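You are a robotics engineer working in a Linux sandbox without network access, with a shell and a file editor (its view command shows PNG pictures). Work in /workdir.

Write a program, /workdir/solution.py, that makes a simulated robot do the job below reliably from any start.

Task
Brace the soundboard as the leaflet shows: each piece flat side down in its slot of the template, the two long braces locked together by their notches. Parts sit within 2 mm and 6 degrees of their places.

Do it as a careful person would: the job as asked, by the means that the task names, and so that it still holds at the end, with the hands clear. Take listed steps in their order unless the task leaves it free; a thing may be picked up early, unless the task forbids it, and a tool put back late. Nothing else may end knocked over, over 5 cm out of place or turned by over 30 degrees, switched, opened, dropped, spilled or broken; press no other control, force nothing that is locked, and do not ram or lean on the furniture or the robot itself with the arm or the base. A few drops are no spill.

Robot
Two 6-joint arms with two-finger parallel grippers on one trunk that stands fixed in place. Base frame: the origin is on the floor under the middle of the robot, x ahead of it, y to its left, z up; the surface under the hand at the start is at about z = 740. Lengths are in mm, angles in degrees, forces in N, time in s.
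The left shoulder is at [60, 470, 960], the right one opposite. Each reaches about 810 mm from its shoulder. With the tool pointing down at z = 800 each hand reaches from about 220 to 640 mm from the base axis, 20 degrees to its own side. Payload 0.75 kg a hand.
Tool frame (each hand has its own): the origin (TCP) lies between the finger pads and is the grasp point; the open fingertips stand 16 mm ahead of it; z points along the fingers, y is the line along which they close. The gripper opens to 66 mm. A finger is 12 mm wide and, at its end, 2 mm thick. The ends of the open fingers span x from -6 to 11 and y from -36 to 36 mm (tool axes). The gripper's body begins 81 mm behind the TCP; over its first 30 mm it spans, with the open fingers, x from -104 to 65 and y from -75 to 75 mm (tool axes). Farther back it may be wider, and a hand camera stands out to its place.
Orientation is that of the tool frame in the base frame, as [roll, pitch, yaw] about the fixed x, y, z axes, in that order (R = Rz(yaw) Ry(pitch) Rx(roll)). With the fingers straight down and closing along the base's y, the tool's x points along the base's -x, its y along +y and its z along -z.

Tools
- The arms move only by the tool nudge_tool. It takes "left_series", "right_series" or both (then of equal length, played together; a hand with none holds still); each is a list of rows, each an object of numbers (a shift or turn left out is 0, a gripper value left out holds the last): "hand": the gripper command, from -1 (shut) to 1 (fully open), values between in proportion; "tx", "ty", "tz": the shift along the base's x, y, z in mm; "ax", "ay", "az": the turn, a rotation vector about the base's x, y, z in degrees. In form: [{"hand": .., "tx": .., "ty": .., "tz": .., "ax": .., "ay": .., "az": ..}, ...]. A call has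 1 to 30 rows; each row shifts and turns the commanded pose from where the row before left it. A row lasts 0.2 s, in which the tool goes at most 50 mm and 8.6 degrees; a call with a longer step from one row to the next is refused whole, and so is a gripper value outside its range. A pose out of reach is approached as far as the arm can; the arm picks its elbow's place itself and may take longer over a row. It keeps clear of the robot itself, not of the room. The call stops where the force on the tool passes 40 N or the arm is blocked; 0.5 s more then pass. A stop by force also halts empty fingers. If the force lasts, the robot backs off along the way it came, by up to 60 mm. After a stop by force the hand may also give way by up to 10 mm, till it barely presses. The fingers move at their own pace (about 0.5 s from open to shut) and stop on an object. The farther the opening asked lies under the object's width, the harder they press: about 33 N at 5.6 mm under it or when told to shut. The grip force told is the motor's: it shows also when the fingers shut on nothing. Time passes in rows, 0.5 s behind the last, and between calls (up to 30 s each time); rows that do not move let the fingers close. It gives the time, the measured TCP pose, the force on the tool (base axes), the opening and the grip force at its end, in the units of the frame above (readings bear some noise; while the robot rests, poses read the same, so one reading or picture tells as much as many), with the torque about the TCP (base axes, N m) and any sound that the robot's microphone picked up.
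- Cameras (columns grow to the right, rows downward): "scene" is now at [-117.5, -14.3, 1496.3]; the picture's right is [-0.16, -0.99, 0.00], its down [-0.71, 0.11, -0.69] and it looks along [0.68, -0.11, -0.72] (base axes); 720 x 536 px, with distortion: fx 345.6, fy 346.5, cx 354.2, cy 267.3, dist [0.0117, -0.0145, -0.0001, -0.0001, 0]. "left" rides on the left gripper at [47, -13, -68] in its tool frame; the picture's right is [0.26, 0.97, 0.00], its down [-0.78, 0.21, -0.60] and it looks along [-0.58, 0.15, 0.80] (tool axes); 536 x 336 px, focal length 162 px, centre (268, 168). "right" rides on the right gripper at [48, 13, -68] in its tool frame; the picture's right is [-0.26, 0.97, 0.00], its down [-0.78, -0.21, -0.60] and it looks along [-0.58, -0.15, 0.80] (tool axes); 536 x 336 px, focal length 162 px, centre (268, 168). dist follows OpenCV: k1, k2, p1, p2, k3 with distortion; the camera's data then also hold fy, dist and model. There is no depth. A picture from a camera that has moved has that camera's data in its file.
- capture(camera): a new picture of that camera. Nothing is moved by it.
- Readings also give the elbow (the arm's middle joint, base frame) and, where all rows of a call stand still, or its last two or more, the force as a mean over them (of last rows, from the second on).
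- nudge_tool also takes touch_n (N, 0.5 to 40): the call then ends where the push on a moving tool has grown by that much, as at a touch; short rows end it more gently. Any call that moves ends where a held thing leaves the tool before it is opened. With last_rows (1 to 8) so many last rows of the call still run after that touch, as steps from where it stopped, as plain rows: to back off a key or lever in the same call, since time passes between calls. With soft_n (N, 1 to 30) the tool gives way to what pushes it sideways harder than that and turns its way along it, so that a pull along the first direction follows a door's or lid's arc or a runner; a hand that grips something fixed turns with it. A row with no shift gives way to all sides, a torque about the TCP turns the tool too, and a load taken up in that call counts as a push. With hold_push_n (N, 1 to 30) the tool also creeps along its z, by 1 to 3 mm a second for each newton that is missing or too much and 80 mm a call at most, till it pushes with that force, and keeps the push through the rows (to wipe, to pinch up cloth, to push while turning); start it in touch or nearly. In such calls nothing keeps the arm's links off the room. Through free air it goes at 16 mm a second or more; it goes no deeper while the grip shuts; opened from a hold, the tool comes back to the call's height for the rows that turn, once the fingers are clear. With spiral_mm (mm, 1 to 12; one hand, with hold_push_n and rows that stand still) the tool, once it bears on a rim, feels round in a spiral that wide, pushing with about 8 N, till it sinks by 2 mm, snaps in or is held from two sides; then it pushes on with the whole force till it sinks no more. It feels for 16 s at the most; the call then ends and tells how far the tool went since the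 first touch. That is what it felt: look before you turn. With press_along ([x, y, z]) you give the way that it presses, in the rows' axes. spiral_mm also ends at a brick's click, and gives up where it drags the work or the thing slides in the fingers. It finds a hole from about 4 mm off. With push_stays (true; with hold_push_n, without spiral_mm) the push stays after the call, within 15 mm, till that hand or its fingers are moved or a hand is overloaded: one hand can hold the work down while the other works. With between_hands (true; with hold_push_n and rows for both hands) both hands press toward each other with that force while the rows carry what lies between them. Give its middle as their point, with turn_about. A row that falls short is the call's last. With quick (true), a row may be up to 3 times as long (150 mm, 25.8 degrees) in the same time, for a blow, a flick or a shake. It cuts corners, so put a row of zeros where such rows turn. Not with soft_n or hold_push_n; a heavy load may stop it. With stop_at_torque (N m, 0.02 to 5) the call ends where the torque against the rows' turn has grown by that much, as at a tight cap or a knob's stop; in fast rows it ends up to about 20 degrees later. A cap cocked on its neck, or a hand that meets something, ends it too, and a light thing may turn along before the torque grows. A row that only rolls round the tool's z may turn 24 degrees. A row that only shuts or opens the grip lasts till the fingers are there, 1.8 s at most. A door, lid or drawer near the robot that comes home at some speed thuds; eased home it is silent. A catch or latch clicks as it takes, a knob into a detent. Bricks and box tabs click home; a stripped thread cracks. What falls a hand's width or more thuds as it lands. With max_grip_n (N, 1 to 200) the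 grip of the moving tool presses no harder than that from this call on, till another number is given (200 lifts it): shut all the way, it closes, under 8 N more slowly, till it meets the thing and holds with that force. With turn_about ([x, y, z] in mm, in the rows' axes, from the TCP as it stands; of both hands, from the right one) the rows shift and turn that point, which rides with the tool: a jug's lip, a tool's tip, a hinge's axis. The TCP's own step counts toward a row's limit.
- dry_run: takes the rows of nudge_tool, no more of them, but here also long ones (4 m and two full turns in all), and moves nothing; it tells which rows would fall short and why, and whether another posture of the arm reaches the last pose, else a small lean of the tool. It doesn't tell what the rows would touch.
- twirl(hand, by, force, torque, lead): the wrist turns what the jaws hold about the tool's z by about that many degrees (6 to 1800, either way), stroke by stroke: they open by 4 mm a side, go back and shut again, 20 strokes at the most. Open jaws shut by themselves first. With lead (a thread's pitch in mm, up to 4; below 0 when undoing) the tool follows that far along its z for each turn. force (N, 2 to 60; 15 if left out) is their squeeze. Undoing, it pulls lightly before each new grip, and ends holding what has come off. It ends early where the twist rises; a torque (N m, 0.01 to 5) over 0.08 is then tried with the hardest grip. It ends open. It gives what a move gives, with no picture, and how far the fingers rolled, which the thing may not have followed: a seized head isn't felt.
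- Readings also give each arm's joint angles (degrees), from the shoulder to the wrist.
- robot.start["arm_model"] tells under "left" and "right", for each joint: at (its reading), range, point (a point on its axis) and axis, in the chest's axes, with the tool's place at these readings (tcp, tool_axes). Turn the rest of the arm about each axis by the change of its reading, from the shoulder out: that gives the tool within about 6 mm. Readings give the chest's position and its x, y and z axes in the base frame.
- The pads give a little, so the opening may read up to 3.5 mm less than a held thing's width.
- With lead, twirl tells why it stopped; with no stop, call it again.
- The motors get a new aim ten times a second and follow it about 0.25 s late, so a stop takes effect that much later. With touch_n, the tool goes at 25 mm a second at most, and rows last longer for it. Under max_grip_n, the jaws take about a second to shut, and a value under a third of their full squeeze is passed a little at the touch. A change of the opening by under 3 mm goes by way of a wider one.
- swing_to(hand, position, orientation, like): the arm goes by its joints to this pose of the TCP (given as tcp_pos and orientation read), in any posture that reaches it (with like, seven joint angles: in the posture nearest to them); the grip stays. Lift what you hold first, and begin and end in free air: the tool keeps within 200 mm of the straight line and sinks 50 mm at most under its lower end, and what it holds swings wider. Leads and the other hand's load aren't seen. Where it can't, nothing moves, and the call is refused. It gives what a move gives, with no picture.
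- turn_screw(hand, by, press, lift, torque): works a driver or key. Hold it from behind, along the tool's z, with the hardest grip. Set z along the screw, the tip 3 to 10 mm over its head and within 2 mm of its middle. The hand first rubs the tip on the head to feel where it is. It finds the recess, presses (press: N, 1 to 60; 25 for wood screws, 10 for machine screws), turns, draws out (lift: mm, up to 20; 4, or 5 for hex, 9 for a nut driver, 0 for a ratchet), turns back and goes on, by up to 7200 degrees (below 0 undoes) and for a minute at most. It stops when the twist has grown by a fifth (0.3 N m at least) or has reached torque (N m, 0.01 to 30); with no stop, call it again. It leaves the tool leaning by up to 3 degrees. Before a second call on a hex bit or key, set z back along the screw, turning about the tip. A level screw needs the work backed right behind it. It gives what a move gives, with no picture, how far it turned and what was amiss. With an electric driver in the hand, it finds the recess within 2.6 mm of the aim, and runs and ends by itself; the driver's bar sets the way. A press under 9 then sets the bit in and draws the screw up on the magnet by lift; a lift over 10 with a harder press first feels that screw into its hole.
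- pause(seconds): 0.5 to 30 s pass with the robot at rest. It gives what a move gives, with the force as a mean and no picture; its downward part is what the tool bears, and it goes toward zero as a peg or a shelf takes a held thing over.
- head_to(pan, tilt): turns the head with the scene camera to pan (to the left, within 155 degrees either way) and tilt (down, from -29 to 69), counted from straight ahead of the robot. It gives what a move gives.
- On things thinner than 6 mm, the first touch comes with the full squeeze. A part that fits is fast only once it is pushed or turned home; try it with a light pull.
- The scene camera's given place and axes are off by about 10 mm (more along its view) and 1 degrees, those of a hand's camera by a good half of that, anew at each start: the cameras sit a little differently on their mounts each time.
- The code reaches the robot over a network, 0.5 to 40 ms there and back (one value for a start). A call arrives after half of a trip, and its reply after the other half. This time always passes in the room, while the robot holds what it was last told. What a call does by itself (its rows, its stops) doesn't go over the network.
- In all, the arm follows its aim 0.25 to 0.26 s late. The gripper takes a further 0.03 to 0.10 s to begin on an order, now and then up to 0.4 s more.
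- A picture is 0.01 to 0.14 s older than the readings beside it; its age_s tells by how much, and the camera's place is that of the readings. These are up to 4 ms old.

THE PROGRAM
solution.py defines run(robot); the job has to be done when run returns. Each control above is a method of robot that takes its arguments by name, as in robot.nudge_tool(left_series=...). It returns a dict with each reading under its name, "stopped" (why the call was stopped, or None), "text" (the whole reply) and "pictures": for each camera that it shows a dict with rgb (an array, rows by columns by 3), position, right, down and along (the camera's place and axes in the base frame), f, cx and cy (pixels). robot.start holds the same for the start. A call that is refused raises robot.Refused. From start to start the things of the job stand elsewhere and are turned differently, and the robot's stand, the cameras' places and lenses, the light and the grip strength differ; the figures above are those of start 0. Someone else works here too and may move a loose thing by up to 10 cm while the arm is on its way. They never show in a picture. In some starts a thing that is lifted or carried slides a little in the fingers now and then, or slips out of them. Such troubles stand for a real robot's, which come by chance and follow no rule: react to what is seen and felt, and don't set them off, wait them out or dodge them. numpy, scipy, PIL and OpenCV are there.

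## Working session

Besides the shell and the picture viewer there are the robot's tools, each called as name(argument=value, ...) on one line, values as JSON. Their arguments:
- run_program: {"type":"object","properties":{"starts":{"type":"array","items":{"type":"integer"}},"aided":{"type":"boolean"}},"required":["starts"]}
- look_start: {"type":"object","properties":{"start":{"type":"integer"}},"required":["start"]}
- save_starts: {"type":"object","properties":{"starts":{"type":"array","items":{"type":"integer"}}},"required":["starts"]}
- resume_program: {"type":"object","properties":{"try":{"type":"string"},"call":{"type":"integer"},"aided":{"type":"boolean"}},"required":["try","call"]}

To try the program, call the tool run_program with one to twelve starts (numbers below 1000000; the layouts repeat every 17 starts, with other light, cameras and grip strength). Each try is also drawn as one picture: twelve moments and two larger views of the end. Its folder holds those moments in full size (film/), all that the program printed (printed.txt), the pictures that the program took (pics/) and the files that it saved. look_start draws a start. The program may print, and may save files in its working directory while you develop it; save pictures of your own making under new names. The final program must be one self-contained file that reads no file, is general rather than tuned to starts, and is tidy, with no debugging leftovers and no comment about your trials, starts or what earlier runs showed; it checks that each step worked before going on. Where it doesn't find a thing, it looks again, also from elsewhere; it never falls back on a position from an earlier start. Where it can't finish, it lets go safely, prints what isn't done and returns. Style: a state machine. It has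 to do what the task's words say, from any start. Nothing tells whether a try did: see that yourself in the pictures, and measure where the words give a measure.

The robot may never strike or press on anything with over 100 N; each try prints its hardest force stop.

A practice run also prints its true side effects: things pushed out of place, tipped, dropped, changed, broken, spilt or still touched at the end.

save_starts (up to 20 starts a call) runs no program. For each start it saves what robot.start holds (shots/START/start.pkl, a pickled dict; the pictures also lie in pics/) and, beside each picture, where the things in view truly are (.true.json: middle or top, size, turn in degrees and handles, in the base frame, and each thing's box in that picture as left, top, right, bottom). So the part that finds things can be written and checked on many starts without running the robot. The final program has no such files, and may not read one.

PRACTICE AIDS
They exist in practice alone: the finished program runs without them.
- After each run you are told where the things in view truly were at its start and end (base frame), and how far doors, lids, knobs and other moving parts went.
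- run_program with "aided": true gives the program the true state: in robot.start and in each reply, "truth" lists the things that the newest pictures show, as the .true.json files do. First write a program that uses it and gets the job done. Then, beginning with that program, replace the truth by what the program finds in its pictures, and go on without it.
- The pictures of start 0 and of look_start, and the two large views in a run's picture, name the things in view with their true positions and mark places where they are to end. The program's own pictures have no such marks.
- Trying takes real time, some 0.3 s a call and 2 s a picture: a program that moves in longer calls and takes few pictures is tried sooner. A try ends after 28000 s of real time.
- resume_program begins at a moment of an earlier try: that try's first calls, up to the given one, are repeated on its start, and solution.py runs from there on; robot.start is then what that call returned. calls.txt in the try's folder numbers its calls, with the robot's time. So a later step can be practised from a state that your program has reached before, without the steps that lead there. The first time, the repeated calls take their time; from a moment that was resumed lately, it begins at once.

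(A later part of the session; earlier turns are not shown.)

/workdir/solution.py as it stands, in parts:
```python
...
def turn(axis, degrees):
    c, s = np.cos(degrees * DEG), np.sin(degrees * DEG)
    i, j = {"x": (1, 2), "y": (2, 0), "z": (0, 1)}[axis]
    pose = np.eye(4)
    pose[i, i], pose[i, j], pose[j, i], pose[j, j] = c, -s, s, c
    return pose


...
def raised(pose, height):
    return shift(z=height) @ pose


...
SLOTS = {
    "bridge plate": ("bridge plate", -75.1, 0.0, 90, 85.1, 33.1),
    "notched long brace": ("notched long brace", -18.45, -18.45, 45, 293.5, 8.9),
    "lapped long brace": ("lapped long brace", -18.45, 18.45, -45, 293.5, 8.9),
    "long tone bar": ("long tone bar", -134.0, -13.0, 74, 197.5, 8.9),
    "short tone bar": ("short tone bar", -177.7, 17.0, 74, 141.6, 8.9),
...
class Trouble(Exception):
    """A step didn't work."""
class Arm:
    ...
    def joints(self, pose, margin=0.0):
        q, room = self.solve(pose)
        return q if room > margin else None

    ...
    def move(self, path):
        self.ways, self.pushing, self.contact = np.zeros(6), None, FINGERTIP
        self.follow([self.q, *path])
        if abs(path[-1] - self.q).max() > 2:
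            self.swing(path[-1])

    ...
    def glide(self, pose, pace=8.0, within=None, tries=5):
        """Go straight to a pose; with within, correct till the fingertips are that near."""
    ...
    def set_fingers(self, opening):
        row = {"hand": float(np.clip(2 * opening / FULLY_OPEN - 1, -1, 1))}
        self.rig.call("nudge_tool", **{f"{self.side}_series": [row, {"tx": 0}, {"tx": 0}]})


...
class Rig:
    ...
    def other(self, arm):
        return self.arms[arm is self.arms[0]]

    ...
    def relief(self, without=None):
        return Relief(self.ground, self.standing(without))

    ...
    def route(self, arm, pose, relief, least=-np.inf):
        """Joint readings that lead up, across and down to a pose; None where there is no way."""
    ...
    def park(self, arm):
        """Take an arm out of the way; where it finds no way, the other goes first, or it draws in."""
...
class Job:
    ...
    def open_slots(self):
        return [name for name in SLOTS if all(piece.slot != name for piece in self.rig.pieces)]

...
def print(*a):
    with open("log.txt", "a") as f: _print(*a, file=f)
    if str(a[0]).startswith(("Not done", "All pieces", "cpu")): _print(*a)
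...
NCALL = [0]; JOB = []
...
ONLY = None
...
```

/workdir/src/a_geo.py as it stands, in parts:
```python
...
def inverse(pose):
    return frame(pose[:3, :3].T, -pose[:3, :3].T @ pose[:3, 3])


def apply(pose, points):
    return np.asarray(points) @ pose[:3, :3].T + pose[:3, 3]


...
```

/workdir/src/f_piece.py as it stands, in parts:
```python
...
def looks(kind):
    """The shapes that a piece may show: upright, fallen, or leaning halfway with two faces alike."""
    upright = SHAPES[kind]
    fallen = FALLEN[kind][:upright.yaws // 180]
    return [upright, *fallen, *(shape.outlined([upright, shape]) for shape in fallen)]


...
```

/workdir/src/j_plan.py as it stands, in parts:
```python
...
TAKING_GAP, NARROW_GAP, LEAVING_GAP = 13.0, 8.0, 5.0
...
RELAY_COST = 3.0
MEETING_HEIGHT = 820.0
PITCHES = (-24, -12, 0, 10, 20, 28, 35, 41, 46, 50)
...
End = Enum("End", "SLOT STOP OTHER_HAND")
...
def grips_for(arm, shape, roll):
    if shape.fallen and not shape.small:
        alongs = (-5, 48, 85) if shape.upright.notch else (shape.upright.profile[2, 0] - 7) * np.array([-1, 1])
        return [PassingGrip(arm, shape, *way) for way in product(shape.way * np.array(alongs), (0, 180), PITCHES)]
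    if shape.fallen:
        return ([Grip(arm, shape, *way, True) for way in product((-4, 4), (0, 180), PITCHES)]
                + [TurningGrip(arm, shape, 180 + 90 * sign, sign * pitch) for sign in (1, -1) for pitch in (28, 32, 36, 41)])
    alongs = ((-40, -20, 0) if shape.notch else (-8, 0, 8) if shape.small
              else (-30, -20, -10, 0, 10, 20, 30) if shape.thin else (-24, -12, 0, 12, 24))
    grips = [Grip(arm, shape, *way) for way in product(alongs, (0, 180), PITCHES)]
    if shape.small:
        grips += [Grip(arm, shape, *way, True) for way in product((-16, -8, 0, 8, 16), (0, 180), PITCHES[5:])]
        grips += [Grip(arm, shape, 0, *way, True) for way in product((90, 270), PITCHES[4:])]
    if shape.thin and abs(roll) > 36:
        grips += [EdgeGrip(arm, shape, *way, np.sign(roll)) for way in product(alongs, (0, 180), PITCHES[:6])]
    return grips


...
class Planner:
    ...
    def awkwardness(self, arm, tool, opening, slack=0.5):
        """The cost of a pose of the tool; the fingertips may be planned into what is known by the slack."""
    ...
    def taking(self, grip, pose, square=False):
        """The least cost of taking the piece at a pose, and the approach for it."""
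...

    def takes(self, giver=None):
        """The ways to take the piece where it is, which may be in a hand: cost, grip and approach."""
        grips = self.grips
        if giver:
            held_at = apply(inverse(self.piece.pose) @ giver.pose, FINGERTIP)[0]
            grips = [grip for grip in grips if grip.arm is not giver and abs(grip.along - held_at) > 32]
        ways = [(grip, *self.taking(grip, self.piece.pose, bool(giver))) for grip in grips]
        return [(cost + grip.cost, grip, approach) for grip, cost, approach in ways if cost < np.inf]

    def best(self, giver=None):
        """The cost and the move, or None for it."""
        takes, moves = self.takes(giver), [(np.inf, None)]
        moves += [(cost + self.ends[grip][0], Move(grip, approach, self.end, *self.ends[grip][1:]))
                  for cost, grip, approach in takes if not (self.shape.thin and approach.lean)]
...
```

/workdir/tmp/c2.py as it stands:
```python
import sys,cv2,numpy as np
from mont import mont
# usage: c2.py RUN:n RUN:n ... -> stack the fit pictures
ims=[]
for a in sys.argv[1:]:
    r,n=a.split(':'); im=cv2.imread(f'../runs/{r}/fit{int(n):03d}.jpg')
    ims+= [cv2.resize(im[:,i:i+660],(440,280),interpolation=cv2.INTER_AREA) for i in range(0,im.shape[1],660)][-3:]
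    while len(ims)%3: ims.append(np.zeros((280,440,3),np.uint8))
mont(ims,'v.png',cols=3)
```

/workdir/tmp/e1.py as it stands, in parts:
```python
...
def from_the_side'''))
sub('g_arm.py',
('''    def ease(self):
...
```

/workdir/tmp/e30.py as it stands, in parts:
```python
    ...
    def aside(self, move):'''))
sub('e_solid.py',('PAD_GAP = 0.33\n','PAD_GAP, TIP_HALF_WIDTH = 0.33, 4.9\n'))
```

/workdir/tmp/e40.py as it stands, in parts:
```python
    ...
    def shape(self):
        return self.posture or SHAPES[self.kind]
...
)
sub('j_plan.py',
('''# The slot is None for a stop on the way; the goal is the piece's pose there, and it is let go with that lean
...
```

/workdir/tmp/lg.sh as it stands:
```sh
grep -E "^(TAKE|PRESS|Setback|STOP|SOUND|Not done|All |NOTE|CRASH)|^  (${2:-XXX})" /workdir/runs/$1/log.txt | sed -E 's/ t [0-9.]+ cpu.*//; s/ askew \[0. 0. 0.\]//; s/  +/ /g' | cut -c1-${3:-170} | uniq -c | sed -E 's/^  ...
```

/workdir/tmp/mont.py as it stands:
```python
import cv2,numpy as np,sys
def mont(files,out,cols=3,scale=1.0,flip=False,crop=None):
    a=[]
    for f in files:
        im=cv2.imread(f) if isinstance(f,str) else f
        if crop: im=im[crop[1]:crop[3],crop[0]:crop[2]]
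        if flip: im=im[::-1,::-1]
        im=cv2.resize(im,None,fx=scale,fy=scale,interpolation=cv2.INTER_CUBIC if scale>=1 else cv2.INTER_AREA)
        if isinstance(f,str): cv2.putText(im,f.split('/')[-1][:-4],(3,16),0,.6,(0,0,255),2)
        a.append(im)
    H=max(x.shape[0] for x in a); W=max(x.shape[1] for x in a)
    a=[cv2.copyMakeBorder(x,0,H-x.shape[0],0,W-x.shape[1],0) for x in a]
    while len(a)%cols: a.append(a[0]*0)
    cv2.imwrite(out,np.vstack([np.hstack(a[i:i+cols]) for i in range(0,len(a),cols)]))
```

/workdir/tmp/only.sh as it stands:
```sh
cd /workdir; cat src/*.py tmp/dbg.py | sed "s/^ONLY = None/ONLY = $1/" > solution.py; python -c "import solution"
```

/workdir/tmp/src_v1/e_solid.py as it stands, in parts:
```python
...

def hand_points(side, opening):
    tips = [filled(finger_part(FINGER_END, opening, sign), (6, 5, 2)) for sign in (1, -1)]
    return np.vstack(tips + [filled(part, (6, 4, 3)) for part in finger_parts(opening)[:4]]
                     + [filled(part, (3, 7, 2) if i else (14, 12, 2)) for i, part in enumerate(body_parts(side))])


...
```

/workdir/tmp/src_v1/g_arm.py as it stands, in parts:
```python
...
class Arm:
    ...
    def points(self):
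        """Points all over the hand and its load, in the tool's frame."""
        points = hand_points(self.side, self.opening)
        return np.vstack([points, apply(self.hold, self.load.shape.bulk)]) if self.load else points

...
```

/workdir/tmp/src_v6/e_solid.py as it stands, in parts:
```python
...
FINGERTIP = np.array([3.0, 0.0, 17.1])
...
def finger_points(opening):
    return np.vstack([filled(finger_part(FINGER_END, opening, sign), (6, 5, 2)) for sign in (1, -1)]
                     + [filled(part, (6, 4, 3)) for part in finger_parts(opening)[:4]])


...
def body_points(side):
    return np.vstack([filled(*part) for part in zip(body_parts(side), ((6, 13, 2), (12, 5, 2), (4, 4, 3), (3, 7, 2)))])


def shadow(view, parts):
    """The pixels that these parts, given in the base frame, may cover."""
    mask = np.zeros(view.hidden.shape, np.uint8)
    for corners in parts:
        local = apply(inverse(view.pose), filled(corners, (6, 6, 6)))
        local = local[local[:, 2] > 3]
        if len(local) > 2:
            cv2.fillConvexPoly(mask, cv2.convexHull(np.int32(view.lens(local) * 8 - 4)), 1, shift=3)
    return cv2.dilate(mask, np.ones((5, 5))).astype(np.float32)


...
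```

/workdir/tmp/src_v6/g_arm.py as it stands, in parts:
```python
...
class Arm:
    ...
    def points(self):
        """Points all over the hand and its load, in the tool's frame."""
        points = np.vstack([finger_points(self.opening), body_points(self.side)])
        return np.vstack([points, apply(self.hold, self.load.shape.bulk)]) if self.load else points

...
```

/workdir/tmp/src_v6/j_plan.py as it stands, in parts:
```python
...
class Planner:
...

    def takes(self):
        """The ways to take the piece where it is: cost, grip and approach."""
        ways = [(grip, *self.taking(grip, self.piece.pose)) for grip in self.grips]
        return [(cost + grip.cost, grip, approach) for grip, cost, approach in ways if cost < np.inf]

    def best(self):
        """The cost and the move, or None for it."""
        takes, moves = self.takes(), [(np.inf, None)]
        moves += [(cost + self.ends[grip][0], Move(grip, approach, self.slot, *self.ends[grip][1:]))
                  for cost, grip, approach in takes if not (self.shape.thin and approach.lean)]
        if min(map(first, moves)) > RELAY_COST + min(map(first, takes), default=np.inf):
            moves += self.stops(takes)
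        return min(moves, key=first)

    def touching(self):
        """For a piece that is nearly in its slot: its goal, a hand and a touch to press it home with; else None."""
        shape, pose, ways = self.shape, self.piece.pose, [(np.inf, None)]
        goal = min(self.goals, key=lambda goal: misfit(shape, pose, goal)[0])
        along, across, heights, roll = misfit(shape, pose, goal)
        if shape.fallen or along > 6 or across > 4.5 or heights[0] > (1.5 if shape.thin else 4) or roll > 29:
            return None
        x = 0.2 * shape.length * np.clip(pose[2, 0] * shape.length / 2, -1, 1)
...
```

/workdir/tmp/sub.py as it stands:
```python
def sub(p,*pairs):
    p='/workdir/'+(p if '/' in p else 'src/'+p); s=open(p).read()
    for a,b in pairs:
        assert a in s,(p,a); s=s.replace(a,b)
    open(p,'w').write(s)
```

```bash
cd /workdir/tmp; python - <<'E'
from sub import sub
sub('e_solid.py',('''def shadow(view, parts):''','''def hand_points(side, opening):
    return np.vstack([finger_points(opening), body_points(side)])


def shadow(view, parts):'''))
sub('g_arm.py',('np.vstack([finger_points(self.opening), body_points(self.side)])','hand_points(self.side, self.opening)'))
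sub('j_plan.py',('MEETING_HEIGHT = 820','MEETING_HEIGHT = 860'),
('''    def takes(self, giver=None):
        """The ways to take the piece where it is, which may be in a hand: cost, grip and approach."""
        grips = self.grips
        if giver:
            held_at = apply(inverse(self.piece.pose) @ giver.pose, FINGERTIP)[0]
            grips = [grip for grip in grips if grip.arm is not giver and abs(grip.along - held_at) > 32]
        ways = [(grip, *self.taking(grip, self.piece.pose, bool(giver))) for grip in grips]
        return [(cost + grip.cost, grip, approach) for grip, cost, approach in ways if cost < np.inf]

    def best(self, giver=None):
        """The cost and the move, or None for it."""
        takes, moves = self.takes(giver), [(np.inf, None)]
''','''    def takes(self):
        """The ways to take the piece where it lies: cost, grip and approach."""
        ways = [(grip, *self.taking(grip, self.piece.pose)) for grip in self.grips]
        return [(cost + grip.cost, grip, approach) for grip, cost, approach in ways if cost < np.inf]

    def takes_from(self, giver):
        """The ways to take the piece out of this hand."""
        hand, ways = cKDTree(apply(giver.pose, hand_points(giver.side, giver.opening + TAKING_GAP))), []
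        for grip in self.grips:
            approach = grip.approach(0, 0, TAKING_GAP + 4)
            tool = self.piece.pose @ approach.tool
            cost = np.inf if grip.arm is giver else grip.cost + self.awkwardness(grip.arm, tool, approach.opening)
            apart = cost < np.inf and hand.query(apply(tool, hand_points(grip.arm.side, approach.opening)))[0].min()
            if apart > 16:
                ways.append((cost + 80 / apart, grip, approach))
        return ways

    def best(self, giver=None):
        """The cost and the move, or None for it."""
        takes, moves = self.takes_from(giver) if giver else self.takes(), [(np.inf, None)]
'''))
E
timeout 550 python t55.py 3 14 | cut -c1-150; cat /tmp/bash_jobs.1000/7027d0372b6b/stdout;  ls /tmp/bash_jobs.1000/7027d0372b6b/
```

```text
3 notched l l a-48 h180 p0 OTHER_HAND x450 c2.2 q[36 47 63 48 51 10.] | a40 h0 p10 SLOT c3.3 gap 42 q[46 31 94 60 25 1.] 0s
3 notched l r a5 h0 p0 OTHER_HAND x450 c2.2 q[38 40 76 52 45 6.] | a40 h0 p20 SLOT c6.5 gap 22 q[ 33 67 26 48 84 -159.] 0s
3 lapped lo l a5 h180 p0 OTHER_HAND x450 c1.9 q[39 39 79 53 43 5.] | a40 h0 p10 STOP c10.1 gap 19 q[46 31 94 60 25 1.] 0s
3 lapped lo l a-85 h180 p-12 OTHER_HAND x400 c3.2 q[34 55 49 48 68 13.] | a20 h0 p0 STOP c6.4 gap 63 q[45 32 93 59 36 1.] 0s
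3 long tone l a-49 h180 p0 OTHER_HAND x450 c1.9 q[36 48 63 48 51 10.] | a12 h0 p10 STOP c7.0 gap 33 q[43 34 89 56 28 3.] 1s
3 long tone r a49 h0 p0 OTHER_HAND x450 c2.0 q[36 48 63 48 51 10.] | a-12 h180 p10 SLOT c3.3 gap 33 q[43 34 89 56 28 3.] 0s
3 short ton l a-24 h180 p0 OTHER_HAND x450 c1.8 q[37 43 71 50 47 8.] | a24 h180 p10 STOP c8.2 gap 31 q[44 33 91 58 27 2.] 0s
3 short ton r a24 h0 p-12 OTHER_HAND x450 c2.4 q[35 52 54 49 66 12.] | a-24 h0 p10 SLOT c3.8 gap 38 q[44 33 91 58 27 2.] 0s
3 thick cro l a-36 h180 p0 OTHER_HAND x450 c1.8 q[36 45 67 49 49 9.] | a24 h180 p10 SLOT c4.0 gap 30 q[44 33 91 57 27 3.] 0s
3 thick cro r a-36 h0 p10 OTHER_HAND x450 c2.4 q[45 31 95 60 25 -0.] | a12 h180 p-12 STOP c7.0 gap 38 q[36 51 57 49 64 11.] 1s
14 notched l l a48 h180 p-24 OTHER_HAND x450 c4.2 q[37 49 63 53 72 8.] | a-20 h180 p-12 STOP c9.9 gap 21 q[35 52 54 49 65 12.] 0s
14 notched l r a-5 h0 p20 OTHER_HAND x450 c3.3 | NONE 0s
14 lapped lo l a5 h180 p-12 OTHER_HAND x450 c2.5 q[36 47 65 51 61 8.] | a40 h0 p10 STOP c9.4 gap 25 q[46 31 94 60 25 1.] 0s
14 lapped lo l a-85 h180 p-24 OTHER_HAND x350 c4.0 q[35 55 50 51 78 12.] | a0 h0 p0 STOP c7.0 gap 63 q[48 28 99 62 33 -1.] 0s
14 long tone l a-49 h180 p0 OTHER_HAND x450 c2.4 q[36 48 63 48 51 10.] | a12 h180 p10 STOP c7.1 gap 33 q[43 34 89 56 28 3.] 0s
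14 long tone l a-49 h0 p28 OTHER_HAND x400 c5.9 q[ 34 62 37 51 87 -164.] | a12 h0 p10 STOP c6.4 gap 53 q[48 28 99 63 23 -1.] 1s
14 short ton l a-24 h180 p0 OTHER_HAND x450 c2.1 q[37 43 71 50 47 8.] | a24 h0 p10 STOP c8.4 gap 31 q[44 33 91 58 27 2.] 0s
14 short ton l a-24 h0 p35 OTHER_HAND x400 c5.6 q[ 35 65 34 54 93 -163.] | a12 h180 p10 STOP c7.8 gap 29 q[48 28 99 63 23 -1.] 1s
14 thick cro l a-36 h180 p10 OTHER_HAND x450 c1.8 q[39 40 78 51 34 7.] | a24 h0 p10 SLOT c5.2 gap 21 q[44 33 91 57 27 3.] 0s
14 thick cro r a-36 h0 p0 OTHER_HAND x450 c2.7 q[41 35 87 56 40 3.] | a12 h180 p-12 STOP c7.9 gap 29 q[36 51 57 49 64 11.] 0s
pid
stderr
stdout
waiter
```

```bash
cd /workdir/tmp; python - <<'E'
from sub import sub
sub('j_plan.py',('(-5, 48, 85)','(48, 66, 85)'))
E
cat > exp8.py <<'E'

RNG = [None]; DROPS = {}
_carry = Job.carry
def carry(self):
    slot = self.open_slots()[0]
    if DROPS.get(slot) and self.move.end is not End.OTHER_HAND:
        DROPS[slot] -= 1
        rig, arm, rng = self.rig, self.move.grip.arm, RNG[0]
        rig.park(rig.other(arm))
        path = rig.route(arm, raised(self.move.goal @ inverse(arm.hold), 22), rig.relief())
        if path:
            cut = int(len(path) * rng.uniform(0.3, 0.95))
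            arm.move(path[:cut])
            roll = rng.choice([0, 35, -35, 45, -45]) * (not self.piece.shape.thin)
            for r in (roll, -roll, 0):
                pose = raised(arm.pose @ arm.hold @ turn("x", r) @ inverse(arm.hold), 6)
                if arm.joints(pose, 0) is not None: break
            arm.glide(pose)
            print("NOTE drop", slot, "roll", r, (arm.pose @ arm.hold)[:3, 3].round(), "call", NCALL[0])
            arm.set_fingers(66)
            raise Trouble("forced drop")
    return _carry(self)
Job.carry = carry
_hand_over = hand_over
def hand_over(rig, move, slot):
    new = _hand_over(rig, move, slot); g = new.grip
    print("NOTE handed over", g.arm.side, g.along, g.heading, g.pitch, new.end.name, "call", NCALL[0])
    return new
_run = run
def run(robot):
    rng = RNG[0] = np.random.default_rng(int(robot.start["pictures"]["scene"]["rgb"].sum()))
    if ONLY:
        ONLY[:] = [["notched long brace", "short tone bar"], ["notched long brace", "lapped long brace"], ["long tone bar", "thick cross bar"], ["long tone bar", "near lower finger brace"], ["short tone bar", "flat neck brace"]][rng.integers(5)]
        DROPS.update({name: 1 for name in ONLY})
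    else:
        DROPS.update({name: 1 for name in rng.choice(list(SLOTS), 3, replace=False)})
    print("NOTE", DROPS)
    _run(robot)
MOST_EFFORT = 12
E
bash only.sh '["x"]'; cat exp8.py >> ../solution.py; cd ..; python -c "import solution"; cat /tmp/bash_jobs.1000/7027d0372b6b/stdout; ps aux | grep t54 | head -3
```

```text
agent    11614  0.0  0.0   4320  2664 ?        S    05:03   0:00 grep t54
```

run_program(starts=[153,154,156,157,158,159,161,163,165,168])

```text
start 153: the program ran to its end; ended at 1647 s after 455 calls; force stops 0; side effects: none; picture: runs/023_start153/film.png
truly, at the start (base frame, mm): notched long brace middle [539.0, 185.0, 748.0], turned -7.0 degrees; lapped long brace middle [576.0, 250.0, 748.0], turned 177.0 degrees; thick cross bar middle [444.0, -362.0, 748.0], turned -4.0 degrees; long tone bar middle [509.0, 359.0, 746.0], turned -13.0 degrees; short tone bar middle [390.0, 303.0, 746.0], turned 2.0 degrees; finger brace middle [667.0, -399.0, 745.0], turned 130.0 degrees; finger brace middle [588.0, -372.0, 745.0], turned -75.0 degrees; finger brace middle [525.0, -488.0, 745.0], turned -170.0 degrees; finger brace middle [630.0, -508.0, 745.0], turned 44.0 degrees; bridge plate middle [452.0, -444.0, 748.0], turned -99.0 degrees; flat neck brace middle [381.0, -496.0, 757.0], turned -16.0 degrees; ribbed rest middle [390.0, -466.0, 747.0], turned -106.0 degrees
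truly, at the end (base frame, mm): notched long brace middle [539.0, 185.0, 748.0], turned -7.0 degrees; lapped long brace middle [576.0, 251.0, 748.0], turned 177.0 degrees; thick cross bar middle [499.0, -243.0, 763.0], turned 0.0 degrees; long tone bar middle [488.0, 18.0, 761.0], turned -16.0 degrees; short tone bar middle [390.0, 303.0, 746.0], turned 2.0 degrees; finger brace middle [667.0, -399.0, 745.0], turned 130.0 degrees; finger brace middle [588.0, -372.0, 745.0], turned -75.0 degrees; finger brace middle [525.0, -488.0, 745.0], turned -170.0 degrees; finger brace middle [630.0, -508.0, 745.0], turned 44.0 degrees; bridge plate middle [452.0, -444.0, 748.0], turned -99.0 degrees; flat neck brace middle [381.0, -496.0, 757.0], turned -16.0 degrees; ribbed rest middle [390.0, -466.0, 747.0], turned -106.0 degrees; silver pickup middle [378.0, 718.0, 751.0], turned -90.0 degrees
All pieces are in their slots.
cpu 246 wall 2289

start 154: the simulator could not run this start; take another

start 156: the simulator could not run this start; take another

start 157: the simulator could not run this start; take another

start 158: the simulator could not run this start; take another

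start 159: the program ran to its end; ended at 547 s after 186 calls; force stops 0; side effects: none; picture: runs/023_start159/film.png
truly, at the start (base frame, mm): notched long brace middle [523.0, 285.0, 748.0], turned 1.0 degrees; lapped long brace middle [524.0, 330.0, 748.0], turned 0.0 degrees; thick cross bar middle [382.0, -467.0, 748.0], turned 87.0 degrees; long tone bar middle [520.0, 372.0, 746.0], turned 1.0 degrees; short tone bar middle [542.0, 450.0, 746.0], turned -51.0 degrees; finger brace middle [689.0, -294.0, 745.0], turned 125.0 degrees; finger brace middle [569.0, -278.0, 745.0], turned -14.0 degrees; finger brace middle [624.0, -366.0, 745.0], turned 164.0 degrees; finger brace middle [628.0, -489.0, 745.0], turned 74.0 degrees; bridge plate middle [537.0, -356.0, 752.0], turned 36.0 degrees; flat neck brace middle [492.0, -434.0, 757.0], turned 9.0 degrees; ribbed rest middle [487.0, -404.0, 747.0], turned -81.0 degrees
truly, at the end (base frame, mm): notched long brace middle [523.0, 285.0, 748.0], turned 1.0 degrees; lapped long brace middle [524.0, 330.0, 748.0], turned 0.0 degrees; thick cross bar middle [382.0, -467.0, 748.0], turned 87.0 degrees; long tone bar middle [520.0, 372.0, 746.0], turned 1.0 degrees; short tone bar middle [568.0, 162.0, 761.0], turned -16.0 degrees; finger brace middle [689.0, -294.0, 745.0], turned 125.0 degrees; finger brace middle [569.0, -278.0, 745.0], turned -14.0 degrees; finger brace middle [624.0, -366.0, 745.0], turned 164.0 degrees; finger brace middle [628.0, -489.0, 745.0], turned 74.0 degrees; bridge plate middle [537.0, -356.0, 752.0], turned 36.0 degrees; flat neck brace middle [549.0, -172.0, 758.0], turned 0.0 degrees; ribbed rest middle [487.0, -404.0, 747.0], turned -81.0 degrees
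All pieces are in their slots.
cpu 97 wall 1183

start 161: the simulator could not run this start; take another

start 163: the simulator could not run this start; take another

start 165: the simulator could not run this start; take another

start 168: the simulator could not run this start; take another
```

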